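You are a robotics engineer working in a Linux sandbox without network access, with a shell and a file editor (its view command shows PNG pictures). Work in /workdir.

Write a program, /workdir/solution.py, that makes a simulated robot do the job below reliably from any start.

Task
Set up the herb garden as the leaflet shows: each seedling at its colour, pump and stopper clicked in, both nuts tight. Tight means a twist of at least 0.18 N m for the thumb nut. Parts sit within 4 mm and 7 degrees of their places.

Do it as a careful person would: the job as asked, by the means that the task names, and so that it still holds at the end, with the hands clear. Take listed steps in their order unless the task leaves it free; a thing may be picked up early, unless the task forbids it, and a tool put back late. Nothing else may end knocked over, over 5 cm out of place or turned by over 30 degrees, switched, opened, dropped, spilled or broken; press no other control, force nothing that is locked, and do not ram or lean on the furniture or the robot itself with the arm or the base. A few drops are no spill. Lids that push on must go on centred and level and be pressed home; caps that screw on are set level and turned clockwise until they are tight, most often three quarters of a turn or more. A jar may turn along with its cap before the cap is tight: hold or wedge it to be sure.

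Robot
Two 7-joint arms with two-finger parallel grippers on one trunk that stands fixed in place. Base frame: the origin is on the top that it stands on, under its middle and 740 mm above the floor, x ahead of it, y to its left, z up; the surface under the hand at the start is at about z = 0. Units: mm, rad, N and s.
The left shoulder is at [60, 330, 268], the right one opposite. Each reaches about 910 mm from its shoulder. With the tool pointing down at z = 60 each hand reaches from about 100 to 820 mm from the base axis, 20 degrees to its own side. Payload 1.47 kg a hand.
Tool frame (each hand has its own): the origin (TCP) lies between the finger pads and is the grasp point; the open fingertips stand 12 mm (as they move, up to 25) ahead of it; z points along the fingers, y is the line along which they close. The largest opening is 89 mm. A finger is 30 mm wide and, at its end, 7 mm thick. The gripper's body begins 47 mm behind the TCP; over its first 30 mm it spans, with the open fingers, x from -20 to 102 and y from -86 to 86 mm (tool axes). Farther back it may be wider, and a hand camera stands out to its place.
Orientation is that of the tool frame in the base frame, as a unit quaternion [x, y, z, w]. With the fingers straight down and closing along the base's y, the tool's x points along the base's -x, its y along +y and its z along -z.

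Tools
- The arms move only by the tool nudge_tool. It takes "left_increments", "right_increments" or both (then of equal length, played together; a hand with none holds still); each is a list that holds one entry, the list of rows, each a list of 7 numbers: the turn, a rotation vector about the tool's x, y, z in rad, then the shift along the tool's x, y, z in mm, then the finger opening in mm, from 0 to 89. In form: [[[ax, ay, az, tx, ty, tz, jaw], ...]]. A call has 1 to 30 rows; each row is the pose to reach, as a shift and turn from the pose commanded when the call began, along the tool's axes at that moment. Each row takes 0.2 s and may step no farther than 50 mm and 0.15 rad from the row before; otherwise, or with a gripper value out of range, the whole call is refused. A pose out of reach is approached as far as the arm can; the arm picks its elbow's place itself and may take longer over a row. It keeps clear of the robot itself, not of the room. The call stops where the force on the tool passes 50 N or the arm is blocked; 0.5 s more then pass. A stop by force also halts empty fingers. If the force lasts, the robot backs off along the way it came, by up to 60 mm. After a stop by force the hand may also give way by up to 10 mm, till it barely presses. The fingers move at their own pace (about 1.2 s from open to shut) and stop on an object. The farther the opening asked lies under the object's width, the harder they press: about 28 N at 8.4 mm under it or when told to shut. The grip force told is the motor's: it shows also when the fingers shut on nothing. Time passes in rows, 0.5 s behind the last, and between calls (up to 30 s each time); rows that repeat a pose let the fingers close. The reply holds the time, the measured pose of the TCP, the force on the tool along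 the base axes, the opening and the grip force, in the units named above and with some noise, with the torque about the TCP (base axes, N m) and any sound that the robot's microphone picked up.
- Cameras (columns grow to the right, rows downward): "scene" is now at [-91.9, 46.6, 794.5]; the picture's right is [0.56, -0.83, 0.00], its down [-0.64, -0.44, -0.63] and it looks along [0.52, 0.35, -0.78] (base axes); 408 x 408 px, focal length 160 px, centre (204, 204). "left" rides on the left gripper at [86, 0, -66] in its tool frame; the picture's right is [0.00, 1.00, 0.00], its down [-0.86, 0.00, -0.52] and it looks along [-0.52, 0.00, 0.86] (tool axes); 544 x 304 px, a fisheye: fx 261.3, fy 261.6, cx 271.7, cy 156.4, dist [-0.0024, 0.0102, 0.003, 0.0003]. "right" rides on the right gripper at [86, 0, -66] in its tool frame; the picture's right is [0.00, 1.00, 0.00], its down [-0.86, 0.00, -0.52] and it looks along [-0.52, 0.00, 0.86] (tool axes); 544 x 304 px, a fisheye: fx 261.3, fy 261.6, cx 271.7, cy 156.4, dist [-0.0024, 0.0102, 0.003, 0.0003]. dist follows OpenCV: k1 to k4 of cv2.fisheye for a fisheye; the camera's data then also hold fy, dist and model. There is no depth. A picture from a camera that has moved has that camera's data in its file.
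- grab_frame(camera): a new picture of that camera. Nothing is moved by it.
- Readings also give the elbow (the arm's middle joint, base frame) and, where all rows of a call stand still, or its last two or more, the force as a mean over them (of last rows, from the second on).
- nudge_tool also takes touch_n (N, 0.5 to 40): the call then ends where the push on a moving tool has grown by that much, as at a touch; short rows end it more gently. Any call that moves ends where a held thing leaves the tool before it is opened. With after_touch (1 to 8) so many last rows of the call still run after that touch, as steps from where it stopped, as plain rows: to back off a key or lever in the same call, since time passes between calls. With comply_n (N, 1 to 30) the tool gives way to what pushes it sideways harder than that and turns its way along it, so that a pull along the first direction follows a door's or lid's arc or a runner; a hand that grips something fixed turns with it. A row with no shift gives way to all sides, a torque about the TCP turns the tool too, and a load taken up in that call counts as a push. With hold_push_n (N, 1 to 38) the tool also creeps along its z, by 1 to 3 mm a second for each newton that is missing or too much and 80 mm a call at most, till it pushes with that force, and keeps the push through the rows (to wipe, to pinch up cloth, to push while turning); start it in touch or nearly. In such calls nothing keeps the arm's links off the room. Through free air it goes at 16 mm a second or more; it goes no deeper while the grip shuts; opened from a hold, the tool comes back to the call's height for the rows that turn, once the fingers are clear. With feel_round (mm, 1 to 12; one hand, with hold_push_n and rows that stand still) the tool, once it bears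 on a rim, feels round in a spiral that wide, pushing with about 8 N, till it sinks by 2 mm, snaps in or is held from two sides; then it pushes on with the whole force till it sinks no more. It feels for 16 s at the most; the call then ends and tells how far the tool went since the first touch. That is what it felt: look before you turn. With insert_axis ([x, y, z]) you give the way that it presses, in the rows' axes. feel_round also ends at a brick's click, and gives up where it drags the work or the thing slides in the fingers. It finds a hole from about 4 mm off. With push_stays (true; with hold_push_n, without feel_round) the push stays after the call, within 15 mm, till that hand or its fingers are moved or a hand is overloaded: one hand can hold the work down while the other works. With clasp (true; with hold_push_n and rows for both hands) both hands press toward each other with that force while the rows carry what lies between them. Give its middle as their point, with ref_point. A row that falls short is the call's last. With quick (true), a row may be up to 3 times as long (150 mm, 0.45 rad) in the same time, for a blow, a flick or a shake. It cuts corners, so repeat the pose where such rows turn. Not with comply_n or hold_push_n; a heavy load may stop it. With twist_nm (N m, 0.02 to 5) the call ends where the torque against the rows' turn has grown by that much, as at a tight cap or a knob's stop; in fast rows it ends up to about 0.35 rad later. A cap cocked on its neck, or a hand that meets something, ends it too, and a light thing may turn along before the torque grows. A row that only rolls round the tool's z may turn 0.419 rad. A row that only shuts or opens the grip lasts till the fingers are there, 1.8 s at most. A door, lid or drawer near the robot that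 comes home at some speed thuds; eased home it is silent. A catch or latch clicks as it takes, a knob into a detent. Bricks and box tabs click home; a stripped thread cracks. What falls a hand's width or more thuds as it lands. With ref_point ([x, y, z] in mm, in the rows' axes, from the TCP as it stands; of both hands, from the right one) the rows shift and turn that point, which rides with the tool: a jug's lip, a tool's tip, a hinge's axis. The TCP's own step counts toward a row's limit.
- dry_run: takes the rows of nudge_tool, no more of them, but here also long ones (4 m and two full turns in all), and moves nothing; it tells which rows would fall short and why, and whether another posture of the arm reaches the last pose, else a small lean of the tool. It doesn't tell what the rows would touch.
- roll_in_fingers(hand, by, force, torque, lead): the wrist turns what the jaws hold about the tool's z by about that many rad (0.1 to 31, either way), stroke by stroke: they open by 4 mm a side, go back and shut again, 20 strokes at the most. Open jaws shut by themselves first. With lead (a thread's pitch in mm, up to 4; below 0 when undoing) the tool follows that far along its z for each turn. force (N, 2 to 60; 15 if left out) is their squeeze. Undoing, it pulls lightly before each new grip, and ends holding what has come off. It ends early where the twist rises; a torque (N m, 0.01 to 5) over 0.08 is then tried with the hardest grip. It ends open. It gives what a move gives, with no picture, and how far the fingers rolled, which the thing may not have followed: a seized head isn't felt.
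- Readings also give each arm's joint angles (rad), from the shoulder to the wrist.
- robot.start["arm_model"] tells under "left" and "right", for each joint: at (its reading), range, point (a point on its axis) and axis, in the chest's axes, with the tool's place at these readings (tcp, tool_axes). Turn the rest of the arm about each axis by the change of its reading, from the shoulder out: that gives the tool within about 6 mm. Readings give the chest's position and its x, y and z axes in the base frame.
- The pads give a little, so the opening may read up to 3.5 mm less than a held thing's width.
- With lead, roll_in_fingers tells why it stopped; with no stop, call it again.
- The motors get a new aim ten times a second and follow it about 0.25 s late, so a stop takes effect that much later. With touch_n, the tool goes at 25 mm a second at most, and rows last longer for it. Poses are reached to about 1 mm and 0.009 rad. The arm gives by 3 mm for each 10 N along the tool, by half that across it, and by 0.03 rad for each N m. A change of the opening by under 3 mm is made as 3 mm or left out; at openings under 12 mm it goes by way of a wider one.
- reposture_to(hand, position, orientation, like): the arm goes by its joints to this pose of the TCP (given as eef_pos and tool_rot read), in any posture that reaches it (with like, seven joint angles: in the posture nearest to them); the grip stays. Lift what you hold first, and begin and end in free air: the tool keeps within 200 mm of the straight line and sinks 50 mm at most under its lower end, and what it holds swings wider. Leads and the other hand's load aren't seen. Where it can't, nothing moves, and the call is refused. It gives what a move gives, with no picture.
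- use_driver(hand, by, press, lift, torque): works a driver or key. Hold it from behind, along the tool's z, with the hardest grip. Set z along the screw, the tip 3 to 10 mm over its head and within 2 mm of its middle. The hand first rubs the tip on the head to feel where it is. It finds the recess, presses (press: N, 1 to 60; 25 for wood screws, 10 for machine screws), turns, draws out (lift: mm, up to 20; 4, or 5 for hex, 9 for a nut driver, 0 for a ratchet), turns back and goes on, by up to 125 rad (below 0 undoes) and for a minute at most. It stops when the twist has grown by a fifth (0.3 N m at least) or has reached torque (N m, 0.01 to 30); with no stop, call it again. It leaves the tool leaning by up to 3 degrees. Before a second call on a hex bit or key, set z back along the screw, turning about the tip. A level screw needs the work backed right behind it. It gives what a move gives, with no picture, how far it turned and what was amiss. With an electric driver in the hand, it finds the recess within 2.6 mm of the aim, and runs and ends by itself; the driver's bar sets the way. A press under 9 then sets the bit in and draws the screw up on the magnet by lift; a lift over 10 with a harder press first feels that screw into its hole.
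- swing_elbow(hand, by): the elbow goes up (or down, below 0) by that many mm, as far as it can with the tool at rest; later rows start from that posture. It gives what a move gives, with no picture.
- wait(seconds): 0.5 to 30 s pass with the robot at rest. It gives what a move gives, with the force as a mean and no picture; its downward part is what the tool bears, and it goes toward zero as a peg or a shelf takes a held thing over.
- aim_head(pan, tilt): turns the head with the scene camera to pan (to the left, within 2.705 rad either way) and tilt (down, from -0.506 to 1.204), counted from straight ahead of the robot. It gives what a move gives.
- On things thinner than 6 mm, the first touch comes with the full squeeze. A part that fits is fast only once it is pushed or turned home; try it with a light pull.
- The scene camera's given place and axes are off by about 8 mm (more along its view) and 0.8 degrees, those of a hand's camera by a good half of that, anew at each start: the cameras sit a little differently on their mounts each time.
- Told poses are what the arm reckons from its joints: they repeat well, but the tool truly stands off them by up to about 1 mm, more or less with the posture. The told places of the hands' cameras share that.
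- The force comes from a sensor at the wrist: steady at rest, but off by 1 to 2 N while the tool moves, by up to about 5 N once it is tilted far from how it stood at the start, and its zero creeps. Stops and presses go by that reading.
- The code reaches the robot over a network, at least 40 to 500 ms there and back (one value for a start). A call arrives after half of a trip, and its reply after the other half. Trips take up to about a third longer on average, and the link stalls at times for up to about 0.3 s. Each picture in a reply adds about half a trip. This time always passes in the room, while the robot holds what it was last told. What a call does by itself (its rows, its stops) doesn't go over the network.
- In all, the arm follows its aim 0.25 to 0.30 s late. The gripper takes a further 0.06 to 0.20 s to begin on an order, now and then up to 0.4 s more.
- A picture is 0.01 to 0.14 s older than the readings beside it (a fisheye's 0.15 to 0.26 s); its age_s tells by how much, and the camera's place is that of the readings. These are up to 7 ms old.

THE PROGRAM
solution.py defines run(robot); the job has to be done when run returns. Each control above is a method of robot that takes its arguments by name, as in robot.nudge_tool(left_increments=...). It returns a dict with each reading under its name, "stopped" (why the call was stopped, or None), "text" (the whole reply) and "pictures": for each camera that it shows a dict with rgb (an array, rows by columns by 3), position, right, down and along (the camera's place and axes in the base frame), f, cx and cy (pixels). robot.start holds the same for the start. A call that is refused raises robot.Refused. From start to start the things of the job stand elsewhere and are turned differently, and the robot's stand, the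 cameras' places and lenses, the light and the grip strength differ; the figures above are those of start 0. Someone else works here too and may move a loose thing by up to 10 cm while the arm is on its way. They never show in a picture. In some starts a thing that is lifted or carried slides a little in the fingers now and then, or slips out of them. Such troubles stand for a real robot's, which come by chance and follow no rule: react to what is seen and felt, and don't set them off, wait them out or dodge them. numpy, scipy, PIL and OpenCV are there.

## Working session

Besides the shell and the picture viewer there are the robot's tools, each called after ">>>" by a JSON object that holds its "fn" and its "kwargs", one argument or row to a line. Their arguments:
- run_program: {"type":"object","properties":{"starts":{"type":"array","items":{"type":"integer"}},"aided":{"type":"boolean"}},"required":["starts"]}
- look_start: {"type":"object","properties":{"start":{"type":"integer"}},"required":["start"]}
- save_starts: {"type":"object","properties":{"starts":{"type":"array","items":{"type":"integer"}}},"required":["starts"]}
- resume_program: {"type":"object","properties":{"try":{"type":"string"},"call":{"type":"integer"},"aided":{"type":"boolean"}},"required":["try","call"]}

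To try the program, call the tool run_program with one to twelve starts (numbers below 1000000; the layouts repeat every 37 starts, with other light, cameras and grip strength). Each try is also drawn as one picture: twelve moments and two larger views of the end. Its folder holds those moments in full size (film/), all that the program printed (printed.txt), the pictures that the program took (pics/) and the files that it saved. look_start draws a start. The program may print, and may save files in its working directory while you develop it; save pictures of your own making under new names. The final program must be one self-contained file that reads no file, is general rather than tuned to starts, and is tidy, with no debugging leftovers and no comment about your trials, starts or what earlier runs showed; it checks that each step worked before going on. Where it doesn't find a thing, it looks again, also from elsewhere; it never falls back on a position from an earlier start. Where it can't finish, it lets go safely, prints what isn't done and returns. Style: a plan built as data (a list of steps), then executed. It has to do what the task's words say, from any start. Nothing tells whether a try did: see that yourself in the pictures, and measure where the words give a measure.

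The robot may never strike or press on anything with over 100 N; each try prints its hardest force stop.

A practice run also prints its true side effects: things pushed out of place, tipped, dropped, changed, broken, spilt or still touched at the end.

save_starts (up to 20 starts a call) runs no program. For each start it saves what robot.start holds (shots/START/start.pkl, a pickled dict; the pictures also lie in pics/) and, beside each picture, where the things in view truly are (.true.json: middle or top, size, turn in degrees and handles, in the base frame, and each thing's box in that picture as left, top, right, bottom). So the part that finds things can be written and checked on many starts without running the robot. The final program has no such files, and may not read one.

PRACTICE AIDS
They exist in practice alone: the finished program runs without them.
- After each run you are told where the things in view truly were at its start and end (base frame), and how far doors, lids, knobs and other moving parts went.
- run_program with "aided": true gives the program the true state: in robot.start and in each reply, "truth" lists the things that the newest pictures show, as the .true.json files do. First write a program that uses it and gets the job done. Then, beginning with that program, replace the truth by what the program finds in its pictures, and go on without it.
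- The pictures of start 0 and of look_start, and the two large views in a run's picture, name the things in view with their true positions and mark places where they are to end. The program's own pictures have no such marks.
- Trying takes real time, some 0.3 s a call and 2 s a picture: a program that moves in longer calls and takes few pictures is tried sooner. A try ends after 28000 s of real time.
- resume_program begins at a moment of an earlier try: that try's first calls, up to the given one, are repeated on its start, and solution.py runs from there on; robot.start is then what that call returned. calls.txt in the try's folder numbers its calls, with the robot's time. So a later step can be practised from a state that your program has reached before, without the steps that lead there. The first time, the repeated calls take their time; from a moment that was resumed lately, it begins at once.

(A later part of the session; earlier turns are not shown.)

```bash
cd /workdir; cat src/c_vision.py src/d_finding.py
```

```text
# ---------------------------------------------------------------- pictures

def hues(colours):
    """Two coordinates of colour that do not change with brightness."""
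    logs = np.log(np.asarray(colours, np.float32) + 4)
    return np.stack([logs[..., 0] - logs[..., 1], logs[..., 2] - logs[..., 1]], -1)


def features(colours):
    colours = np.asarray(colours, np.float32)
    return np.concatenate([hues(colours), 0.25 * np.log(colours[..., 1:2] + 4)], -1)


class View:
    """A picture with its camera's pose. Colours are scaled so that the table has its nominal tone."""

    def __init__(self, picture, tool=None, opening=None, mount=None, gains=1.0):
        axes = np.array([picture["right"], picture["down"], picture["along"]]).T
        self.told = pose_of(picture["position"], Rotation.from_matrix(axes).as_matrix())
        self.mount = np.zeros(6) if mount is None else mount
        self.focal = np.array([picture["f"], picture.get("fy", picture["f"])])
        self.centre = np.array([picture["cx"], picture["cy"]])
        self.dist = np.array(picture["dist"]) if picture.get("model") == "fisheye" else None
        self.rgb = picture["rgb"].astype(np.float32) * np.float32(gains)
        self.size = np.array(self.rgb.shape[1::-1])
        self.tool = tool
        self.screens = [] if tool is None else [(finger_pieces(opening), tool)]

    @property
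    def pose(self):
        return displaced(self.told, self.mount)

    def project(self, points, pose=None):
        local = carry(inverse(self.pose if pose is None else pose), points)
        if self.dist is None:
            scale = 1 / np.maximum(local[..., 2], 1e-3)
        else:
            radius = np.maximum(np.hypot(local[..., 0], local[..., 1]), 1e-9)
            angle = np.arctan2(radius, local[..., 2])
            scale = angle * np.polyval([*self.dist[::-1], 1], angle * angle) / radius
        return self.centre + self.focal * local[..., :2] * scale[..., None]

    def rays(self, pixels):
        flat = (np.asarray(pixels, float) - self.centre) / self.focal
        radius = np.maximum(norm(flat), 1e-9)
        angle = np.arctan(radius) if self.dist is None else radius
        for _ in range(0 if self.dist is None else 5):
            angle = radius / np.polyval([*self.dist[::-1], 1], angle * angle)
        local = np.concatenate([flat * (np.sin(angle) / radius)[..., None], np.cos(angle)[..., None]], -1)
        return local @ self.pose[:3, :3].T

    def onto(self, pixels, height):
        """Where the rays through pixels meet a level plane."""
        rays, eye = self.rays(pixels), origin(self.pose)
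        return eye + rays * ((height - eye[2]) / np.minimum(rays[..., 2], -1e-3))[..., None]

    def holds(self, pixels, border=3):
        inside = np.all((pixels > border) & (pixels < self.size - 1 - border), -1)
        return inside if self.dist is None else inside & (norm(pixels - self.centre) < 272 - border)

    def sample(self, pixels, image=None):
        image = self.rgb if image is None else image
        flat = np.float32(pixels).reshape(-1, 2)
        padded = np.zeros((-(-len(flat) // 1024) * 1024 or 1024, 2), np.float32)
        padded[:len(flat)] = flat
        values = cv2.remap(image, padded.reshape(-1, 1024, 2), None, cv2.INTER_LINEAR)
        return values.reshape(len(padded), -1)[:len(flat)].reshape(np.shape(pixels)[:-1] + image.shape[2:])

    def tones(self):
        """For each pixel the index of its tone in SHADES, or -1 where it shows nothing of the room."""
        samples = features([shade for shades in SHADES.values() for shade in shades])
        owners = np.repeat(np.arange(len(SHADES)), [len(shades) for shades in SHADES.values()])
        likeness = features(cv2.GaussianBlur(self.rgb, (0, 0), 0.7)) @ samples.T - 0.5 * np.sum(samples ** 2, 1)
        tones = owners[likeness.argmax(-1)].astype(np.int16)
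        tones[~self.holds(np.indices(self.size).T, 0)] = -1
        for pieces, place in self.screens:
            tones[self.silhouette(pieces, place)] = -1
        return tones

    def showing(self, tone):
        return np.isin(self.tones, [list(SHADES).index(look) for look in LOOKS.get(tone, [tone])])

    def silhouette(self, pieces, pose):
        mask = np.zeros(self.rgb.shape[:2], np.uint8)
        for piece in pieces:
            points = carry(pose, np.linspace(piece.starts, piece.ends, 5).reshape(-1, 3))
            points = points[carry(inverse(self.pose), points)[:, 2] > 10]
            if len(points):
                cv2.fillConvexPoly(mask, cv2.convexHull(np.int32(self.project(points) + 0.5)), 1)
        return mask > 0


def first_hits(pieces, eye, rays):
    """For each line eye + t * ray: the least t at which it meets the model, and the piece met."""
    nearest, which = np.full(len(rays), np.inf), np.full(len(rays), -1)
    holes = []
    for index, piece in reversed(list(enumerate(pieces))):
        enter, leave = piece.crossing(eye, rays)
        if piece.hollow:
            holes.append((enter, leave))
            continue
        for hole_enter, hole_leave in holes:
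            enter = np.where((hole_enter <= enter + 1e-6) & (enter < hole_leave), hole_leave, enter)
        met = (enter < leave - 1e-6) & (leave > 0) & (enter < nearest)
        nearest[met], which[met], holes = enter[met], index, []
    return nearest, which


@functools.cache
def contrast(inside, outside):
    """Colour weights that answer to the inside tone but hardly to shadows on the outside one."""
    inside, outside = np.array(TONES[inside], float), np.array(TONES[outside], float)
    hue = inside - unit(outside) * (inside @ unit(outside))
    return unit(hue if norm(hue) > 20 else hue + 0.15 * (inside - outside))


@dataclass
class Edges:
    """Points on a model's visible outlines (model frame), their directions and colour weights."""
    points: np.ndarray
    runs: np.ndarray
    weights: np.ndarray

    def seen(self, view, pose):
        """The points' pixels and the outlines' outward normals in the picture."""
        pixels = view.project(carry(pose, self.points))
        run = unit(view.project(carry(pose, self.points + self.runs * 0.5)) - pixels)
        return pixels, np.stack([-run[..., 1], run[..., 0]], -1)


def visible_edges(pieces, pose, view, others=(), spacing=2.5):
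    """The outlines of a model that a view shows against another tone. others holds (pieces, pose) of things around."""
    eye = carry(inverse(pose), origin(view.pose))
    found = []
    for index, piece in enumerate(pieces):
        if piece.drawn:
            step = max(norm(piece.corners.mean(0) - eye) / view.focal[0] * spacing, np.ptp(piece.corners, axis=0).max() / 70)
            points, runs = piece.outline(eye, step)
            found.append((points, runs, np.full(len(points), index)))
    points, runs, owner = (np.concatenate(column) for column in zip(*found))
    keep = view.holds(view.project(carry(pose, points)), 5)
    points, runs, owner = points[keep], runs[keep], owner[keep]
    rays = points - eye
    outward = unit(np.cross(rays, runs)) * norm(rays)[:, None] / view.focal[0]
    names = np.array([piece.tone for piece in pieces] + ["wood"], object)
    depth, outside = first_hits(pieces, eye, rays + outward * 1.2)
    inside = first_hits(pieces, eye, rays - outward * 0.5)[1]
    keep, behind = (depth > 0.97) & (inside >= 0) & (names[inside] == names[owner]), names[outside]
    for other, place in [*view.screens, *others]:
        if other is not pieces:
            local = inverse(place) @ pose
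            for side in (-2, 2):
                reach, met = first_hits(other, carry(local, eye), (rays + outward * side) @ local[:3, :3].T)
                keep &= reach > 0.985
            nearer = reach < depth
            depth[nearer], behind[nearer] = reach[nearer], [other[index].tone for index in met[nearer]]
    keep &= np.array([tone not in (None, own) for tone, own in zip(behind, names[owner])], bool)
    weights = [contrast(own, tone) for own, tone in zip(names[owner[keep]], behind[keep])]
    return Edges(points[keep], runs[keep], np.reshape(weights, (-1, 3)))


def find_edges(view, edges, pose, span):
    """Searches across each predicted edge: the pixel found, its normal and how much to trust it."""
    pixels, normals = edges.seen(view, pose)
    steps = np.arange(-span - 1.5, span + 1.6, 0.5)
    sideways = np.stack([normals[:, 1], -normals[:, 0]], -1)
    line = pixels[:, None] + steps[:, None] * normals[:, None]
    colours = sum(view.sample(line + sideways[:, None] * k) for k in (-1, 0, 1)) / 3
    signal = np.einsum("nsc,nc->ns", colours, edges.weights)
    drop = ndimage.gaussian_filter1d(signal[:, :-4] - signal[:, 4:], 1.0, axis=1, mode="nearest")
    steps = steps[2:-2]
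    before, middle, after = drop[:, :-2], drop[:, 1:-1], drop[:, 2:]
    peaks = np.where((middle >= before) & (middle > after), middle, 0)
    best = np.argmax(peaks * np.exp(-0.5 * (steps[1:-1] / span) ** 2), 1)
    rows = np.arange(len(best))
    a, b, c = before[rows, best], middle[rows, best], after[rows, best]
    offset = steps[1:-1][best] + np.clip(0.25 * (a - c) / np.minimum(a - 2 * b + c, -1e-6), -0.25, 0.25)
    strength = np.maximum(peaks[rows, best], 0) / (np.sqrt(colours.mean((1, 2)) + 20) * 0.6)
    return pixels + offset[:, None] * normals, normals, strength ** 2 / (1 + strength ** 2)


@dataclass
class Fit:
    pose: np.ndarray
    quality: float
    count: int
    spread: np.ndarray


def fit_model(pieces, pose, views, freedom, spans=(6, 4, 2.5, 2), others=(), about=None, calibrate=None):
    """Moves a model till its outlines lie on the pictures' edges, searching the spans in pixels in turn.

    freedom is how far it may be off along and about the axes of the frame about (0: not at all).
    With calibrate, likewise for the camera, the views' common mount is corrected too.
    """
    prior = np.concatenate([freedom, np.zeros(6) if calibrate is None else calibrate])
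    free = np.flatnonzero(prior)
    state = np.concatenate([np.zeros(6), views[0].mount])
    about = pose if about is None else about
    offset = inverse(about) @ pose
    for span in spans:
        pose = displaced(about, state) @ offset
        matches = []
        for view in views:
            edges = visible_edges(pieces, pose, view, others)
            if len(edges.points):
                matches.append((view, edges.points, *find_edges(view, edges, pose, span)))
        if sum(len(match[1]) for match in matches) < 8:
            return Fit(pose, 0.0, 0, np.array(freedom, float))
        trust = np.concatenate([match[4] for match in matches])

        def misses(values):
            moved = displaced(about, values) @ offset
            return np.concatenate([
                np.sum((view.project(carry(moved, points), None if calibrate is None else displaced(view.told, values[6:]))
                        - found) * normals, 1) for view, points, found, normals, _ in matches])

        miss = misses(state)
        slopes = np.stack([(misses(state + np.eye(12)[k] * prior[k] * 0.01) - miss) * 100 for k in free], 1)
        step = np.zeros(len(free))
        for width in np.geomspace(span, max(span / 4, 0.6), 6):
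            weight = trust / (1 + ((miss + slopes @ step) / width) ** 2) ** 2
            information = slopes.T @ (slopes * weight[:, None]) + np.eye(len(free))
            step = -np.linalg.solve(information, slopes.T @ (weight * miss) + state[free] / prior[free])
        state[free] += step * prior[free]
        miss = miss + slopes @ step
        if calibrate is not None:
            views[0].mount[:] = state[6:]
    spread = np.zeros(12)
    spread[free] = np.sqrt(np.diag(np.linalg.inv(information))) * prior[free]
    return Fit(displaced(about, state) @ offset, float(np.mean(trust * np.exp(-0.5 * miss ** 2))), len(miss), spread[:6])
# ---------------------------------------------------------------- finding things

BY_THE_WALL = {"leaflet": 225, "carton": 100}


def white_balance(picture, before=None):
    """Gains that give the wooden table its nominal tone.

    The table is the warmest large area of a picture, or the area that the gains before would suit.
    """
    colours = cv2.blur(picture["rgb"].astype(np.float32), (3, 3)).reshape(-1, 3)
    colours = colours[colours[:, 1] > 25]
    warmth = np.log((colours[:, 0] + 1) / (colours[:, 2] + 1))
    mode = np.percentile(warmth, 92) if before is None else np.log(before[2] / before[0] * WOOD[0] / WOOD[2])
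    for _ in range(4):
        wood = np.abs(warmth - mode) < 0.15
        if wood.sum() < 3000:
            return np.ones(3) if before is None else before
        mode = np.median(warmth[wood])
    return WOOD / np.median(colours[wood], 0)


def level_grid(frame, xs, ys, cell):
    xs, ys = np.meshgrid(np.arange(*xs, cell), np.arange(*ys, cell), indexing="ij")
    return carry(frame, np.stack([xs, ys, np.zeros(xs.shape)], -1))


def find_wall(views):
    """The frame of the table's far edge, where the wall stands: x points into the wall."""
    grid = level_grid(np.eye(4), (-900, 1400), (-1400, 1400), 10.0)
    wooden = np.zeros(grid.shape[:2], bool)
    for view in views:
        pixels = view.project(grid)
        colours = view.sample(pixels, cv2.blur(view.rgb, (3, 3)))
        alike = (norm(hues(colours) - hues(WOOD)) < 0.11) & (colours[..., 1] > 40)
        wooden |= ndimage.binary_opening(alike & view.holds(pixels), iterations=2)
    patches, _ = ndimage.label(ndimage.binary_dilation(wooden, iterations=12))
    points = grid[wooden & (patches == np.argmax(np.bincount(patches[wooden])))][::3]
    yaws = np.arange(-70, 70, 0.5) * DEG
    near, far = np.percentile(points[:, :2] @ [np.cos(yaws), np.sin(yaws)], [0.3, 99.7], axis=0)
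    best = np.argmin(far - near)
    return spin(z=yaws[best]) @ shift(x=far[best])


class Chart:
    """What several views together say about a level grid of places."""

    def __init__(self, views, frame, xs, ys, cell):
        self.views, self.frame, self.cell = views, frame, cell
        self.grid = level_grid(frame, xs, ys, cell)
        self.claimed = [np.zeros(view.tones.shape, bool) for view in views]
        self.layer, self.evidence = functools.cache(self.layer), functools.cache(self.evidence)

    def claim(self, kind, pose):
        """Takes the pixels that a known thing explains out of the evidence."""
        for view, claimed in zip(self.views, self.claimed):
            covered = cv2.dilate(np.uint8(view.silhouette(kind.hull, pose)), np.ones((7, 7))) > 0
            for tone in {piece.tone for piece in kind.model if piece.tone}:
                claimed |= covered & view.showing(tone)
        self.evidence.cache_clear()

    def layer(self, height):
        """For each view: the pixels of the places at a height and the weights of their votes."""
        points, layer = self.grid + height * UP, []
        for view in self.views:
            pixels = view.project(points)
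            columns, rows = np.moveaxis(np.clip(pixels + 0.5, 0, view.size - 1).astype(int), -1, 0)
            nearness = np.minimum(450 / norm(points - origin(view.pose)), 2) ** 3
            layer.append(((rows, columns), np.float32(nearness * view.holds(pixels, 1) * (view.tones[rows, columns] >= 0))))
        return layer

    def evidence(self, tone, height):
        """From 1 where the views agree on a tone at a height to -1 where they see the table."""
        votes, total = 0, 0.05
        for view, claimed, (pixels, weight) in zip(self.views, self.claimed, self.layer(height)):
            alike = cv2.dilate(np.uint8(view.showing(tone) & ~claimed), cv2.getStructuringElement(cv2.MORPH_ELLIPSE, (5, 5)))
            vote = np.where(alike, np.float32(1), -np.float32(view.showing("wood")))[pixels]
            votes, total = votes + weight * vote, total + weight * (0.25 + 0.75 * np.abs(vote))
        return votes / total

    def stencil(self, corners, size, margin=0.0):
        stencil = np.zeros((size, size), np.uint8)
        outline = cv2.convexHull(np.int32((corners[:, 1::-1] / self.cell + size // 2) * 16))
        cv2.fillConvexPoly(stencil, outline, 255, shift=4)
        if margin:
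            cv2.polylines(stencil, [outline], True, 255, round(2 * margin / self.cell), shift=4)
        return stencil.astype(np.float32)

    def scores(self, pieces):
        """How well the pieces would explain the views with their origin at each place."""
        def mean(evidence, stencil):
            return cv2.filter2D(evidence, -1, stencil / stencil.sum(), borderType=cv2.BORDER_CONSTANT)

        corners = np.vstack([piece.corners for piece in pieces])
        size = 2 * int((norm(corners[:, :2]).max() + 30) / self.cell) + 1
        marks = []
        for piece in pieces:
            low, high = piece.corners[:, 2].min(), piece.corners[:, 2].max()
            if piece.tone not in (None, "shade", "soil") and high - low < 55:
                stencil = self.stencil(piece.corners, size)
                marks.append((min(np.count_nonzero(stencil) * self.cell ** 2, 1200) ** 0.5,
                              self.evidence(piece.tone, 6 * round(max((low + high) / 2, high - 12) / 6)), stencil))
        inside = sum(weight * np.log(np.maximum(mean(evidence, stencil), 0) + 0.01) for weight, evidence, stencil in marks)
        rim = self.stencil(corners, size, 26) - self.stencil(corners, size, 12)
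        return np.exp(inside / sum(mark[0] for mark in marks)) * ((1 - mean(marks[0][1], rim)) / 2) ** 3

    def peaks(self, kind, rest, yaws=None):
        """Likely poses of a kind of part that lies in the attitude rest, each with its score."""
        if yaws is None:
            yaws = headings(kind, rest, min(12 / kind.reach, 0.4))
        scores = np.array([self.scores([piece.placed(spin(z=yaw) @ rest) for piece in kind.model]) for yaw in yaws])
        best, turns = scores.max(0), heading(self.frame) + yaws[scores.argmax(0)]
        tops = (best == ndimage.maximum_filter(best, int(max(kind.reach, 30) / self.cell))) & (best > 0.04)
        return [(score, standing(point, yaw) @ rest) for score, point, yaw in zip(best[tops], self.grid[tops], turns[tops])]


def headings(kind, pose, step):
    """Turns about the vertical that give all the different looks of a part in a pose."""
    sides = kind.sides if lean(pose) < 0.5 else 1
    return np.arange(0, 2 * np.pi / sides, step) if sides else np.zeros(1)


def measure(thing, views, slack, others=(), calibrate=None, turned=False):
    """Fits a resting thing to the views, starting up to slack mm off and, if turned, at any heading."""
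    kind, middle = thing.kind, thing.middle
    rise, tilt = kind.play if thing.base is None and lean(thing.pose) < 0.5 else (0, 0)
    yaws = headings(kind, thing.pose, np.pi / 6 if kind.reach < 40 else np.pi)
    twist = min(slack / kind.reach, 0.3) if kind.sides or len(yaws) > 1 else 0
    pixels = max(views[0].focal[0] * slack / min(norm(middle - origin(view.pose)) for view in views), 3)
    spans = [*np.geomspace(pixels, 2, 2 + int(2 * np.log(pixels))), 2]
    fits = [fit_model(kind.model, standing(middle, yaw) @ shift(*-middle) @ thing.pose, views,
                      np.array([slack, slack, rise, tilt, tilt, twist]), spans, others, standing(middle), calibrate)
            for yaw in (yaws if turned else [0])]
    return max(fits, key=lambda fit: fit.quality)


def search(chart, things, barred, trust):
    """Gives poses to the things that have none, as far as the chart shows them, and returns their scores.

    Nothing is looked for in the barred solids; trust weighs the places that are left.
    """
    known = [thing for thing in things if thing.pose is not None]
    for thing in known:
        chart.claim(thing.kind, thing.pose)
    scores = {}
    for name, kind in KINDS.items():
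        missing = [thing for thing in things if thing.name == name and thing.pose is None]
        if not missing:
            continue
        yaws = np.arange(-12, 13, 2) * DEG if name in BY_THE_WALL else None
        found = [peak for rest in [shift(z=kind.support), *map(kind.fallen, kind.tilts)] for peak in chart.peaks(kind, rest, yaws)]
        for score, pose in sorted(found, key=lambda peak: -peak[0] * trust(origin(peak[1]))):
            foot = carry(pose, (0, 0, kind.height / 2)) * (1, 1, 0) + UP
            taken = barred + [piece.placed(shift(z=-thing.pose[2, 3]) @ thing.pose) for thing in known for piece in thing.kind.hull]
            if name in BY_THE_WALL:
                fits_in = abs(carry(inverse(chart.frame), origin(pose))[0] + BY_THE_WALL[name]) < 70
            else:
                fits_in = score > 0.08 and all(solid.distance(foot) > 8 for solid in taken)
            if fits_in and missing:
                thing = missing.pop()
                thing.pose, scores[thing] = pose, score
                thing.pose = measure(thing, chart.views, 25 if name in BY_THE_WALL else 12 if kind.reach > 40 else 6).pose
                chart.claim(kind, thing.pose)
                known.append(thing)
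    return scores
```

```bash
cd /workdir; cat src/e_arms.py src/f_rig.py
```

```text
# ---------------------------------------------------------------- arms and free room

def clearance(balls, solids, enough=40.0):
    """For each set of balls (sets x balls x 4): its least distance from the solids."""
    least = np.full(len(balls), enough)
    reach = balls[..., 3:] + enough
    lows, highs = balls[..., :3] - reach, balls[..., :3] + reach
    low, high = lows.min((0, 1)), highs.max((0, 1))
    for solid in solids:
        bottom, top = solid.corners.min(0), solid.corners.max(0)
        if np.all(bottom < high) and np.all(top > low):
            sets, members = np.nonzero(np.all((lows < top) & (highs > bottom), -1))
            near = balls[sets, members]
            np.minimum.at(least, sets, solid.distance(near[:, :3]) - near[:, 3])
    return least


def balls_at(poses, balls):
    points = balls[:, :3] @ poses[:, :3, :3].transpose(0, 2, 1) + poses[:, None, :3, 3]
    return np.concatenate([points, np.broadcast_to(balls[:, 3:], points.shape[:2] + (1,))], -1)


def ball_solids(balls):
    return [cone(radius, (z - radius, z + radius), at=(x, y)) for x, y, z, radius in balls]


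class Arm:
    """The kinematics of one arm, from the robot's own description of it."""

    def __init__(self, start, side):
        model = start["arm_model"][side]
        chest = pose_of(start["chest position"], Rotation.from_matrix(np.transpose(start["chest axes"])).as_matrix())
        self.axes, self.points = unit(np.array(model["axis"]) @ chest[:3, :3].T), carry(chest, model["point"])
        self.low, self.high = np.transpose(model["range"])
        upright = self.frames(-np.array([model["at"]]))[0]
        self.axes = np.einsum("jab,jb->ja", upright[:, :3, :3], self.axes)
        self.points = np.einsum("jab,jb->ja", upright[:, :3, :3], self.points) + upright[:, :3, 3]
        self.tool = upright[6] @ chest @ pose_of(model["tcp"], Rotation.from_matrix(np.transpose(model["tool_axes"])).as_matrix())
        self.base, self.sense = self.points[0] * (1, 1, 0), np.sign(self.axes[0, 2])

    def frames(self, joints):
        """How each link has moved, for a list of postures."""
        frames, moved = [], np.eye(4)
        for axis, point, angles in zip(self.axes, self.points, joints.T):
            link = np.tile(np.eye(4), (len(joints), 1, 1))
            link[:, :3, :3] = Rotation.from_rotvec(angles[:, None] * axis).as_matrix()
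            link[:, :3, 3] = point - link[:, :3, :3] @ point
            moved = moved @ link
            frames.append(moved)
        return np.stack(frames, 1)

    def poses(self, joints):
        return self.frames(joints)[:, 6] @ self.tool

    def pivots(self, frames):
        return np.einsum("njab,jb->nja", frames[..., :3, :3], self.points) + frames[..., :3, 3]

    def balls(self, joints):
        """The shape of the upper arm and forearm in each posture."""
        pivots = self.pivots(self.frames(joints))
        shares = np.array([0.0, 0.25, 0.5, 0.75, 1.0])[:, None]
        centres = [pivots[:, None, a] * (1 - shares) + pivots[:, None, b] * shares for a, b in ((1, 3), (3, 5))]
        radii = np.broadcast_to(np.array([85.0, 85, 70, 70, 75, 75, 65, 58, 58, 65])[:, None], (len(joints), 10, 1))
        return np.concatenate([np.concatenate(centres, 1), radii], -1)

    def links(self, joints):
        """The same shape in one posture, as solids."""
        return ball_solids(self.balls(joints[None])[0])

    def bearing(self, points):
        return np.arctan2(points[..., 1] - self.base[1], points[..., 0] - self.base[0])

    def postures(self, poses, near=None, margin=0.12):
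        """Joint angles for tool poses and whether they are within reach.

        The upper arm is left untwisted, or twisted as in the posture near.
        """
        poses, free = np.asarray(poses), [0, 1, 3, 4, 5, 6]
        joints = np.tile([0, 0, 0, 2.0, 0, 1.2, 0] if near is None else near, (len(poses), 1))
        if near is None:
            bearing = self.bearing(poses[:, :3, 3] - 240 * poses[:, :3, 2])
            joints[:, 0] = self.sense * bearing
            joints[:, 6] = self.sense * (bearing - np.arctan2(poses[:, 1, 1], poses[:, 0, 1]) - np.pi / 2)
        missed = np.arange(len(poses))
        for _ in range(25):
            frames = self.frames(joints[missed])
            now, wanted = frames[:, 6] @ self.tool, poses[missed]
            turn = Rotation.from_matrix(wanted[:, :3, :3] @ now[:, :3, :3].transpose(0, 2, 1)).as_rotvec()
            miss = np.hstack([(wanted - now)[:, :3, 3] / 300, turn])
            axes = np.einsum("njab,jb->nja", frames[..., :3, :3], self.axes)
            slopes = np.concatenate([np.cross(axes, now[:, None, :3, 3] - self.pivots(frames)) / 300, axes], 2)[:, free]
            step = np.linalg.solve(slopes @ slopes.transpose(0, 2, 1) + 1e-4 * np.eye(6), slopes @ miss[..., None])[..., 0]
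            joints[np.ix_(missed, free)] += step / np.maximum(1, 2 * np.abs(step).max(1))[:, None]
            missed = missed[norm(miss) > 1e-3]
            if not len(missed):
                break
        if near is None:
            joints[:, 6] = wrap(joints[:, 6])
        reached = np.all((joints > self.low + margin) & (joints < self.high - margin), 1)
        reached[missed] = False
        return joints, reached

    def column(self, swivel=None):
        """The arm's foot and shoulder as solids; with its first joint's angle, the shoulder's bulge too."""
        solids = [cone(70, (0, 22), at=self.base[:2]), cone(58, (0, 170), at=self.base[:2]),
                  cone(74, (170, 345), at=self.base[:2])]
        return solids if swivel is None else solids + [cone(120, (165, 400), at=self.base[:2])]


HEAD_POLE = [cone(52, (0, 62)), block((-34, 40), around(56), (0, 900), pose=spin(y=-0.26))]
TABLE_TOP = block(around(6000), around(6000), (-100, -3))
# ---------------------------------------------------------------- the robot

CALL_LIMIT = 1500
ROW_STEP, ROW_TURN, SWING = 48.0, 0.14, 1.0
CRUISE_HEIGHTS = (0, 110, 160, 210, 260, 310, 360, 410, 460, 510, 560)


class Trouble(Exception):
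    """Something did not go as planned; the step may be tried again."""


class GiveUp(Exception):
    """Going on would be of no use."""


class Link:
    """The robot's controls and its latest readings."""

    def __init__(self, robot):
        self.robot, self.readings, self.calls = robot, dict(robot.start), 0

    def call(self, control, **arguments):
        self.calls += 1
        if self.calls > CALL_LIMIT:
            raise GiveUp("too many attempts were needed")
        try:
            reply = getattr(self.robot, control)(**arguments)
        except self.robot.Refused as refusal:
            raise Trouble(f"{control} was refused: {refusal}") from refusal
        self.readings.update(reply)
        return reply


class Hand:
    """One arm with its gripper and camera."""

    def __init__(self, link, side):
        self.link, self.side, self.arm = link, side, Arm(link.readings, side)
        self.opening, self.mount = 89.0, np.zeros(6)
        self.gains = white_balance(link.readings["pictures"][side])
        self.load, self.load_pose = None, None

    def reading(self, name):
        return np.array(self.link.readings[f"{self.side}_{name}"], float)

    @property
    def pose(self):
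        return pose_of(self.reading("eef_pos"), Rotation.from_quat(self.reading("tool_rot")).as_matrix())

    @property
    def joints(self):
        return self.reading("joint angles")

    @property
    def width(self):
        return float(self.reading("gripper_width"))

    def view(self, picture):
        self.gains = white_balance(picture, self.gains)
        view = View(picture, self.pose, self.width, self.mount, self.gains)
        if self.load:
            view.screens.append((self.load.kind.model, self.pose @ self.load_pose))
        return view

    def look(self):
        return self.view(self.link.call("grab_frame", camera=self.side)["pictures"][self.side])

    def nudge(self, poses, **options):
        start = self.pose
        rows = [[*turn_between(start, pose), *carry(inverse(start), origin(pose)), self.opening] for pose in poses]
        return self.link.call("nudge_tool", **{f"{self.side}_increments": [np.round(rows, 5).tolist()]}, **options)

    def follow(self, path, step=ROW_STEP, **options):
        """Moves along a list of poses and comes to rest. Tells whether a touch stopped it first."""
        done = 0
        while done < len(path):
            poses = [self.pose]
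            while done < len(path) and len(poses) < 20:
                poses += line_of(poses[-1], path[done], step, ROW_TURN)
                done += 1
            reply = self.nudge(poses[1:] + [poses[-1]] * 2 * (done == len(path)), **options)
            if reply["stopped"]:
                if "as much as was asked" in reply["stopped"]:
                    return True
                raise Trouble(reply["stopped"])
            if f"{self.side} hand out of reach" in reply["text"] and norm(origin(self.pose) - origin(poses[-1])) > 3:
                raise Trouble(f"the {self.side} hand fell short of {origin(poses[-1]).round()}")
        return False

    def move(self, pose, step=ROW_STEP, **options):
        return self.follow(line_of(self.pose, pose, step, ROW_TURN), step, **options)

    def settle(self, pose):
        """Moves to a pose nearby and makes good what the arm fell short of it."""
        for _ in range(3):
            self.move(pose)
            if norm(origin(self.pose) - origin(pose)) < 0.4:
                break

    def grip(self, opening):
        self.opening = float(np.clip(opening, 0, 89))
        self.nudge([self.pose])

    def solids(self, joints):
        """The room that this arm takes in a posture."""
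        gripper = balls_at(self.arm.poses(joints[None]), rod((20, 0, -60), (0, 0, -200), 95, 3))[0]
        return self.arm.column(joints[0]) + self.arm.links(joints) + ball_solids(gripper)

    def room(self, joints, things, body, opening, load=None):
        """For each posture, the distances that the arm keeps from the things and from the robot's body."""
        shape = gripper_balls(round(opening))
        balls = balls_at(self.arm.poses(joints), shape if load is None else np.vstack([shape, load]))
        links = self.arm.balls(joints)[:, 3:]
        return (np.minimum(clearance(balls, things), clearance(links, things) + 12),
                np.minimum(clearance(balls, body + self.arm.column()), clearance(links, body) + 12))

    def ladder(self, pose, near, things, body, opening, load):
        """Poses straight above a pose and their postures, as far up as the hand can go."""
        poses = np.array([raised(pose, height) for height in np.arange(0, max(580 - pose[2, 3], 1), 23.0)])
        joints, reached = self.arm.postures(poses, near, margin=0.03)
        room = np.minimum(*self.room(joints, things, body, opening, load))
        fine = reached & (room > min(room[0], 3) - 1)
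        count = 1 + np.argmin(np.append(fine[1:], False))
        return poses[:count], joints[:count]

    def route(self, goal, things, body, start=None):
        """The shortest clear way to a pose: poses straight up, postures across and poses straight down."""
        arm, opening = self.arm, self.width
        start = self.joints if start is None else start
        load = balls_at(self.load_pose[None], part_balls(self.load.kind))[0] if self.load else None
        rise, rise_joints = self.ladder(self.pose, start, things, body, opening, load)
        fall, fall_joints = self.ladder(goal, arm.postures([goal])[0][0], things, body, opening, load)
        ways = {}
        for height in CRUISE_HEIGHTS:
            up, down = (min(np.searchsorted(poses[:, 2, 3], height), len(poses) - 1) for poses in (rise, fall))
            first, last = rise_joints[up], fall_joints[down]
            for radius in (0, 400, 300, 220, 160):
                stations = [first, last]
                if radius:
                    middle, reached = arm.postures([tool_down(arm.base + (radius, 0, height), np.pi)])
                    if not reached[0]:
                        continue
                    stations[1:1] = [np.r_[end[0] + end[2], middle[0, 1:6], end[6]] for end in (first, last)]
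                joints = np.vstack([between(a, b, 0.06) for a, b in zip([first] + stations, stations)])
                run = np.cumsum(norm(np.diff(arm.poses(joints)[:, :3, 3], axis=0, prepend=[origin(rise[up])])))
                ways[run[-1] + 23 * (up + down) + (80 if radius else 0)] = up, down, stations, joints, run
        best, widest = None, -12.0
        for _, (up, down, stations, joints, run) in sorted(ways.items()):
            from_things, from_body = self.room(joints, things, body, opening, load)
            room = np.minimum(from_things, from_body + 4)
            spare = np.min(room - np.minimum(22, np.minimum(room[0] + run / 4, room[-1] + (run[-1] - run) / 4)))
            spare += min(max(room[0], -10 * up), 0) + min(max(room[-1], -10 * down), 0)
            if spare > widest:
                best, widest = (rise[up], stations, fall[down]), spare
            if spare >= -0.5:
                break
        if best is None:
            raise Trouble(f"the {self.side} hand has no clear way to {origin(goal).round()}")
        return best

    def go(self, goal, things, body):
        top, stations, above = self.route(goal, things, body)
        if top[2, 3] > self.pose[2, 3] + 1:
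            self.move(top)
        for first, last in zip(stations, stations[1:]):
            weights = np.array([1, 1, 1, 1, 1, 1, 0.3])
            for posture in np.linspace(first, last, int(np.ceil(np.abs((last - first) * weights).max() / SWING)) + 1)[1:]:
                self.reposture(above if np.allclose(posture, stations[-1]) else self.arm.poses(posture[None])[0], posture)
        self.move(goal)

    def reposture(self, pose, posture):
        reply = self.link.call("reposture_to", hand=self.side, position=origin(pose).tolist(),
                               orientation=Rotation.from_matrix(pose[:3, :3]).as_quat().tolist(), like=posture.tolist())
        if reply["stopped"]:
            raise Trouble(reply["stopped"])


def between(first, last, step):
    return np.linspace(first, last, int(np.abs(last - first).max() / step) + 2)[1:]
```

```bash
cd /workdir; cat src/g_bench.py; cat dev/exp4.py dev/record.py tools/build.py tools/dev.py tools/fake.py tools/ev.py tools/lay.py
```

```text
# ---------------------------------------------------------------- the two hands at the table

PARKING = ((90, 400, 500), (115, 400, 500), (65, 400, 500), (90, 250, 560), (40, 250, 560), (0, 230, 560), (-35, 230, 560))
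TALLEST = 270
MOUNT_PLAY = np.array([4, 4, 7, 0.008, 0.008, 0.008])


class Bench:
    """Moves the hands about the table and keeps track of what stands on it."""

    def __init__(self, robot):
        self.link = Link(robot)
        self.hands = [Hand(self.link, side) for side in ("left", "right")]
        self.things = [Thing(name) for name, kind in KINDS.items() for _ in range(kind.count)]
        pictures = robot.start["pictures"]
        scene = View(pictures["scene"], gains=white_balance(pictures["scene"]))
        self.wall = find_wall([scene] + [hand.view(pictures[hand.side]) for hand in self.hands])
        self.middle = carry(inverse(self.wall), scene.onto(scene.centre, 0.0))[1]
        self.area = (-840, -40), (self.middle - 720, self.middle + 800)
        self.unexplored = [block(around(6000), around(6000), (0, TALLEST))]
        self.doubts = []
        self.parking = {hand: self.parking_place(hand) for hand in self.hands}

    def named(self, name):
        return [thing for thing in self.things if thing.name == name]

    def other(self, hand):
        return self.hands[hand is self.hands[0]]

    def resting(self, *without):
        carried = [hand.load for hand in self.hands]
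        return [thing for thing in self.things if thing.pose is not None and thing not in (*without, *carried)]

    def solids(self, *without):
        return [TABLE_TOP, block((-25, 500), around(6000), (0, 2000), pose=self.wall), *self.unexplored,
                *(piece.placed(thing.pose) for thing in self.resting(*without) for piece in thing.kind.hull)]

    def scenery(self, point, *without):
        """The things that may stand before or behind a point in a close picture."""
        return [(thing.kind.model, thing.pose) for thing in self.resting(*without)
                if norm(thing.middle[:2] - point[:2]) < thing.kind.reach + 200]

    def update(self, thing, pose):
        """Notes where a thing is, and with it everything that is fitted to it."""
        thing.pose = pose
        if thing.base:
            thing.seat = inverse(thing.base.pose) @ pose
        for rider in self.things:
            if rider.base is thing:
                self.update(rider, pose @ rider.seat)

    def body(self, hand, parked=True):
        """The rest of the robot, as it stands or as it will once the other hand is parked."""
        other = self.other(hand)
        return HEAD_POLE + other.solids(other.arm.postures([self.parking[other]])[0][0] if parked else other.joints)

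    def parking_place(self, hand):
        """A pose beside the table's middle that the hand can swing to without nearing the wall."""
        arm, outward = hand.arm, np.sign(hand.arm.base[1])
        for bearing, radius, height in PARKING:
            bearing *= outward * DEG
            sweep = np.linspace(arm.bearing(origin(hand.pose)), bearing, 12)
            way = arm.base + np.c_[np.cos(sweep), np.sin(sweep), 0 * sweep] * np.r_[[200] * 11, radius][:, None]
            if carry(inverse(self.wall), way)[:, 0].max() < -170:
                break
        return tool_down(way[-1] + height * UP, bearing + np.pi)

    def park(self, hand):
        if norm(origin(hand.pose) - origin(self.parking[hand])) > 10:
            hand.go(self.parking[hand], self.solids(), self.body(hand, parked=False))

    def travel(self, hand, goal):
        """Brings a hand to a pose by a clear way, with the other hand parked."""
        self.park(self.other(hand))
        hand.go(goal, self.solids(), self.body(hand))

    def sight(self, camera, points, solids=()):
        """How well a hand's camera in a pose would show each of the points, from 0 to 1."""
        local = carry(inverse(camera), points)
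        distance = norm(local)
        across, down = (unit(local[:, :2]) * np.arccos(local[:, 2:] / distance[:, None])).T
        seen = (np.abs(across) < 0.9) & (np.abs(down) < 0.52) & ((down < 0.1) | (np.abs(across) < 0.25))
        if solids:
            seen[seen] = first_hits(solids, origin(camera), points[seen] - origin(camera))[0] > 1
        return seen * np.minimum(520 / distance, 1) ** 2

    def blinds(self, hand, joints):
        """What may stand between a hand's camera and the table."""
        upright = [piece.placed(thing.pose) for thing in self.resting() if thing.name in BY_THE_WALL for piece in thing.kind.hull]
        return upright + HEAD_POLE + self.other(hand).arm.column() + hand.arm.column() + hand.arm.links(joints)

    def vantage(self, hands, points, weights, aims, distance, used=()):
        """The hand and the clear pose that show most of the weighted points, unlike the views used so far."""
        turns = np.array([tool_down((0, 0, 0), yaw * DEG, pitch * DEG) for pitch in (-31, -15, 0) for yaw in range(0, 360, 20)])
        offsets = -distance * (turns @ CAMERA)[:, :3, 2] - (turns @ CAMERA)[:, :3, 3]
        poses = np.array([shift(*(aim + offset)) @ turn for aim in aims for offset, turn in zip(offsets, turns)])
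        choices = []
        for hand in hands:
            near = poses[norm(poses[:, :2, 3] - hand.arm.base[:2]) < 760]
            if not len(near):
                continue
            joints, reached = hand.arm.postures(near, margin=0.25)
            idle = bool(used) and used[-1].mount is not hand.mount
            for pose, posture in zip(near[reached], joints[reached]):
                novelty = min([2, *(norm(turn_between(view.tool, pose)) + norm(origin(view.tool) - origin(pose)) / 300 for view in used)])
                appeal = novelty / (1 + 0.15 * idle + 0.05 * np.abs(posture - hand.joints).max() + 0.1 * abs(posture[4]))
                choices.append((appeal * self.sight(pose @ CAMERA, points) @ weights, appeal, hand, pose, posture))
        best, most, solids, bodies = None, 0, self.solids(), {hand: self.body(hand) for hand in hands}
        for hope, appeal, hand, pose, posture in sorted(choices, key=lambda choice: -choice[0])[:300]:
            if hope > most and min(hand.room(posture[None], solids, bodies[hand], 89))[0] > 30:
                gain = appeal * self.sight(pose @ CAMERA, points, self.blinds(hand, posture)) @ weights
                if gain > most:
                    best, most = (hand, pose), gain
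        return best

    def views_of(self, hand, thing, distances):
        """Pictures of a thing from different sides, as many as the hand can get."""
        points, views = carry(thing.pose, thing.kind.corners), []
        aims = [carry(thing.pose, (share * thing.kind.reach, 0, thing.kind.height)) for share in (0, -0.5, 0.5)]
        for distance in distances:
            if choice := self.vantage([hand], points, np.ones(len(points)), aims, distance, views):
                self.travel(*choice)
                views.append(hand.look())
        return views

    def survey(self, focus=None):
        """Looks over the table, first round a focus if there is one, till the things without a pose are found."""
        lost = [thing for thing in self.things if thing.pose is None]
        points, aims = (level_grid(self.wall, *self.area, cell).reshape(-1, 3) for cell in (50, 190))
        barred = HEAD_POLE + [solid for hand in self.hands for solid in hand.arm.column()]
        unseen, views, before = np.ones(len(points)), [], []
        if focus is not None:
            aims = np.vstack([aims, focus * (1, 1, 0)])

        def trust(point):
            aside = abs(carry(inverse(self.wall), point)[1] - self.middle - 100) if focus is None else 2 * norm(point - focus)
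            return 0.4 ** sum(norm((point - doubt)[:2]) < 25 for doubt in self.doubts) / (1 + (aside / 700) ** 4)

        for radius, looks in zip((110, 200, 400, 1000, 2000), (6 if focus is None else 2, 3, 3, 4, 4)):
            wanted = 1 if focus is None else np.exp(-0.5 * (norm(points - focus) / radius) ** 2)
            for _ in range(looks):
                hand, pose = self.vantage(self.hands, points, unseen * wanted, aims, 520 if focus is None else 420, views)
                self.travel(hand, pose)
                views.append(hand.look())
                unseen *= 1 - 0.7 * self.sight(pose @ CAMERA, points, self.blinds(hand, hand.joints))
            for thing in lost:
                thing.pose = None
            scores = search(Chart(views, self.wall, *self.area, 4.0), self.things, barred, trust)
            doubtful = [thing for thing, score in scores.items() if score < 0.6
                        and not any(name == thing.name and norm(thing.middle - place) < 25 for name, place in before)]
            if len(scores) == len(lost) and not doubtful:
                break
            before = [(thing.name, thing.middle) for thing in scores]
            points = np.vstack([points, *(carry(thing.pose, (0, 0, thing.kind.height)) for thing in doubtful)])
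            unseen = np.append(unseen, [25 * (0.7 - scores[thing]) for thing in doubtful])
        self.unexplored = []
        return views

    def calibrate(self, hand, far_views):
        """Finds how a hand's camera sits on its mount, from several views of one thing."""
        for thing in [*self.named("tank"), *self.named("deck"), *self.named("lamp"), *self.named("basket")]:
            if norm(thing.middle - hand.arm.base) < 640:
                views = self.views_of(hand, thing, (300, 220, 220, 300))
                if len(views) >= 3:
                    views += [view for view in far_views if view.mount is hand.mount]
                    others = self.scenery(thing.middle, thing)
                    thing.pose = measure(thing, views, 10, others, turned=True).pose
                    fit = measure(thing, views, 8, others, MOUNT_PLAY)
                    if fit.quality > 0.4:
                        self.update(thing, fit.pose)
                        return
                    hand.mount[:] = 0
import time
def run(robot):
    t=time.process_time(); b=Bench(robot); views=b.survey()
    print('survey',len(views),b.link.readings['time_s'],round(time.process_time()-t))
    for h in b.hands:
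        b.calibrate(h,views); print(h.side,h.mount*[1,1,1,57,57,57],b.link.readings['time_s'],round(time.process_time()-t))
    _pickle.dump([(t.name,t.pose) for t in b.things],open('things.pkl','wb'))
    print([t.name for t in b.things if t.pose is None])
import pickle as _pickle
class _Recorder:
    def __init__(self, robot):
        self._r, self.start, self.Refused, self.log, self.n = robot, robot.start, robot.Refused, [], 0
        self.log.append(('start', {}, robot.start))
    def __getattr__(self, name):
        def call(**kw):
            self.n += 1
            if self.n > 2000: raise SystemExit('budget')
            reply = getattr(self._r, name)(**kw)
            self.log.append((name, kw, reply))
            return reply
        return call
    def save(self):
        log = []
        for name, kw, reply in self.log:
            reply = dict(reply)
            reply['pictures'] = {c: {**p, 'rgb': cv2.imencode('.png', np.asarray(p['rgb'], np.uint8))[1].tobytes()} for c, p in reply.get('pictures', {}).items()}
            log.append((name, kw, reply))
        _pickle.dump(log, open('log.pkl', 'wb'))
_run = run
def run(robot):
    np.set_printoptions(suppress=True, precision=2, linewidth=200)
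    rec = _Recorder(robot)
    try: _run(rec)
    finally: rec.save()
import glob,sys
src='\n\n'.join(open(f).read().rstrip('\n')+'\n' for f in sorted(glob.glob('/workdir/src/*.py')))
for extra in sys.argv[1:]: src+='\n\n'+open(extra).read()
open('/workdir/solution.py','w').write(src)
import glob,sys,pickle,json,os
for _f in sorted(glob.glob('/workdir/src/*.py')): exec(compile(open(_f).read(),_f,'exec'))
np.set_printoptions(suppress=True,precision=2,linewidth=200)
CAM_AT=None
def loadpic(path):
    p=json.load(open(path[:-4]+'.json')); p['rgb']=cv2.imread(path)[...,::-1].copy(); return p
def mount_of():
    return pose_of((86,0,-66),np.array([[0,1,0],[-0.8559,0,-0.5171],[-0.5171,0,0.8559]]).T)
def loadview(path,mount,opening=89):
    p=loadpic(path); v=View(p,mount=mount); v.tool=v.told@inverse(mount_of()); v.screens=[(finger_pieces(opening),v.tool)]; return v
def draw(view,items,scale=3,crop=True,gamma=0.7,others=(),pad=15):
    im=cv2.resize((255*(np.clip(view.rgb,0,255)/255)**gamma).astype(np.uint8)[...,::-1],None,fx=scale,fy=scale,interpolation=cv2.INTER_CUBIC); allp=[]
    for pieces,pose in items:
        e=visible_edges(pieces,pose,view,others)
        if not len(e.points): continue
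        px,n=e.seen(view,pose); f,_,t=find_edges(view,e,pose,2); allp.append(px)
        for a,b,w in zip(px,f,t):
            good=w*np.exp(-.5*norm(a-b)**2)>0.4
            cv2.circle(im,tuple(np.int32((a+0.5)*scale*16-8)),16,(255,255,0) if good else (0,0,255),-1,cv2.LINE_AA,4)
    if crop and allp:
        a=np.vstack(allp); lo=np.maximum(a.min(0)-pad,0)*scale; hi=(a.max(0)+pad)*scale
        im=im[int(lo[1]):int(hi[1]),int(lo[0]):int(hi[0])]
    return im
def sheet(ims,path='/workdir/pics/m.png',W=1800):
    rows=[];cur=[];w=0
    for im in ims:
        im=im[:,:W]
        if w+im.shape[1]>W: rows.append(cur);cur=[];w=0
        cur.append(im);w+=im.shape[1]+2
    rows.append(cur); out=[]
    for r in rows:
        H=max(i.shape[0] for i in r); x=np.hstack([np.pad(i,((0,H-i.shape[0]+2),(0,2),(0,0))) for i in r]); out.append(np.pad(x,((0,0),(0,max(0,W+4-x.shape[1])),(0,0)))[:,:W+4])
    cv2.imwrite(path,np.vstack(out))
def say(n,f): print(n,origin(f.pose),'yaw %.2f lean %.2f q %.2f n %d'%(heading(f.pose)/DEG,lean(f.pose)/DEG,f.quality,f.count),f.spread*[1,1,1,57,57,57])
def loadlog(run):
    log=pickle.load(open(f'/workdir/runs/{run}/log.pkl','rb'))
    for n,kw,r in log:
        for p in r['pictures'].values(): p['rgb']=cv2.imdecode(np.frombuffer(p['rgb'],np.uint8),1)
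    return log
def logviews(log):
    link=type('L',(),{})(); link.readings=dict(log[0][2]); hands={s:Hand(link,s) for s in('left','right')}; out=[]
    for i,(n,kw,r) in enumerate(log):
        link.readings.update(r)
        if n=='grab_frame' and kw['camera'] in hands:
            v=hands[kw['camera']].view(r['pictures'][kw['camera']]); v.side=kw['camera']; v.call=i; v.readings=dict(link.readings); out.append(v)
    return out
def show(v,gamma=.75): return (255*(np.clip(v.rgb,0,255)/255)**gamma).astype(np.uint8)[...,::-1].copy()
NAMES={'tank':'tank','planting deck':'deck','grow lamp':'lamp','post':'post','pump':'pump','stopper':'stopper','basket':'basket','nut':'nut','basil':'basil','thyme':'thyme','mint':'mint','sage':'sage'}
def truths(k):
    T_={}
    for f in glob.glob(f'/workdir/shots/{k%37}/pics/*.true.json'):
        j=json.load(open(f))
        for t in (j if isinstance(j,list) else j.get('things',[])): T_[t['name'],tuple(t['centre'])]=t
    out=[]
    for t in T_.values():
        for a,b in NAMES.items():
            if a in t['name']:
                c=np.array(t['centre']); P=standing(c,t['yaw']*DEG); h=KINDS[b].height
                if b=='pump' and t['tilt']>45: P=P@spin(y=-np.pi/2)
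                out.append((b,P@shift(z=-h/2),t))
    return out
def tri(*obs):
    A=np.zeros((3,3));b=np.zeros(3)
    for v,p in obs:
        r=v.rays(np.array(p,float)); M=np.eye(3)-np.outer(r,r); A+=M; b+=M@origin(v.pose)
    return np.linalg.solve(A,b)
def wallof(log):
    st=log[0][2]; p=st['pictures']; link=type('L',(),{})(); link.readings=dict(st)
    sc=View(p['scene'],gains=white_balance(p['scene']))
    return find_wall([sc]+[Hand(link,s).view(p[s]) for s in('left','right')]), sc.onto(sc.centre,0.)
# kinematic stand-in for the robot, for checking plans without the simulator
class Fake:
    class Refused(Exception): pass
    def __init__(s,k):
        s.start=pickle.load(open(f'/workdir/shots/{k}/start.pkl','rb')); s.st={a:b for a,b in s.start.items()}; s.arm={h:Arm(s.start,h) for h in('left','right')}; s.rows=0
    def reply(s,**kw): return {**s.st,'stopped':None,'text':'',**kw}
    def nudge_tool(s,**kw):
        for h in s.arm:
            if h+'_increments' not in kw: continue
            rows=np.array(kw[h+'_increments'][0]); assert 1<=len(rows)<=30,len(rows)
            P=pose_of(s.st[h+'_eef_pos'],Rotation.from_quat(s.st[h+'_tool_rot']).as_matrix()); prev=P; q=np.array(s.st[h+'_joint angles'])
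            for r in rows:
                N=displaced(P,np.r_[r[3:6],r[:3]]); assert norm(origin(N)-origin(prev))<50 and norm(turn_between(prev,N))<.15; prev=N
                q[0]+=q[2]*.1; q[2]*=.9
                q=s.arm[h].postures([N],q)[0][0]
            s.st.update({h+'_eef_pos':origin(N),h+'_tool_rot':Rotation.from_matrix(N[:3,:3]).as_quat(),h+'_joint angles':q,h+'_gripper_width':rows[-1,6]}); s.st['time_s']=round(s.st['time_s']+.2*len(rows)+.6,1)
        return s.reply()
    def grab_frame(s,camera): return s.reply()
    def swing_elbow(s,hand,by): return s.reply()
    def reposture_to(s,hand,position,orientation,like):
        s.st.update({hand+'_eef_pos':position,hand+'_tool_rot':orientation,hand+'_joint angles':like}); s.st['time_s']+=2; return s.reply()
exec(open('/workdir/tools/dev.py').read())
for run in sys.argv[1:]:
    k=int(run.split('start')[1]); T=truths(k); line=''
    for n,P in pickle.load(open(f'runs/{run}/things.pkl','rb')):
        tt=[(norm(origin(Q)-origin(P)),turn_between(P,Q)) for b,Q,t in T if b==n] if P is not None else []
        if tt: d,a=min(tt,key=lambda x:x[0]); line+=f' {n[:4]}{d:.0f}'+(f'/{norm(a)/DEG:.0f}' if n in('tank','deck','pump') else '')
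        elif P is None: line+=f' {n}:NONE'
    print(run,line)
import json,glob,pickle,sys
for s in range(0,37):
    try: st=pickle.load(open(f'shots/{s}/start.pkl','rb'))
    except: continue
    T={}
    for f in glob.glob(f'shots/{s}/pics/*.true.json'):
        for t in json.load(open(f))['things']:
            T[(t['name'],tuple(t['centre']))]=t
    print('---',s,st['left_eef_pos'],st['right_eef_pos'],st['head pan, tilt'],st['chest position'])
    print('; '.join(f"{t['name'].split()[-1] if 'seedl' not in t['name'] else t['name'].split()[0]} {[int(c) for c in t['centre']]} y{int(t['yaw'])}"+(f" t{t['tilt']}" if t['tilt'] else '') for k,t in sorted(T.items())))
```

```bash
cd /workdir; python3 tools/build.py dev/exp4.py dev/record.py
```

```text
(no output)
```

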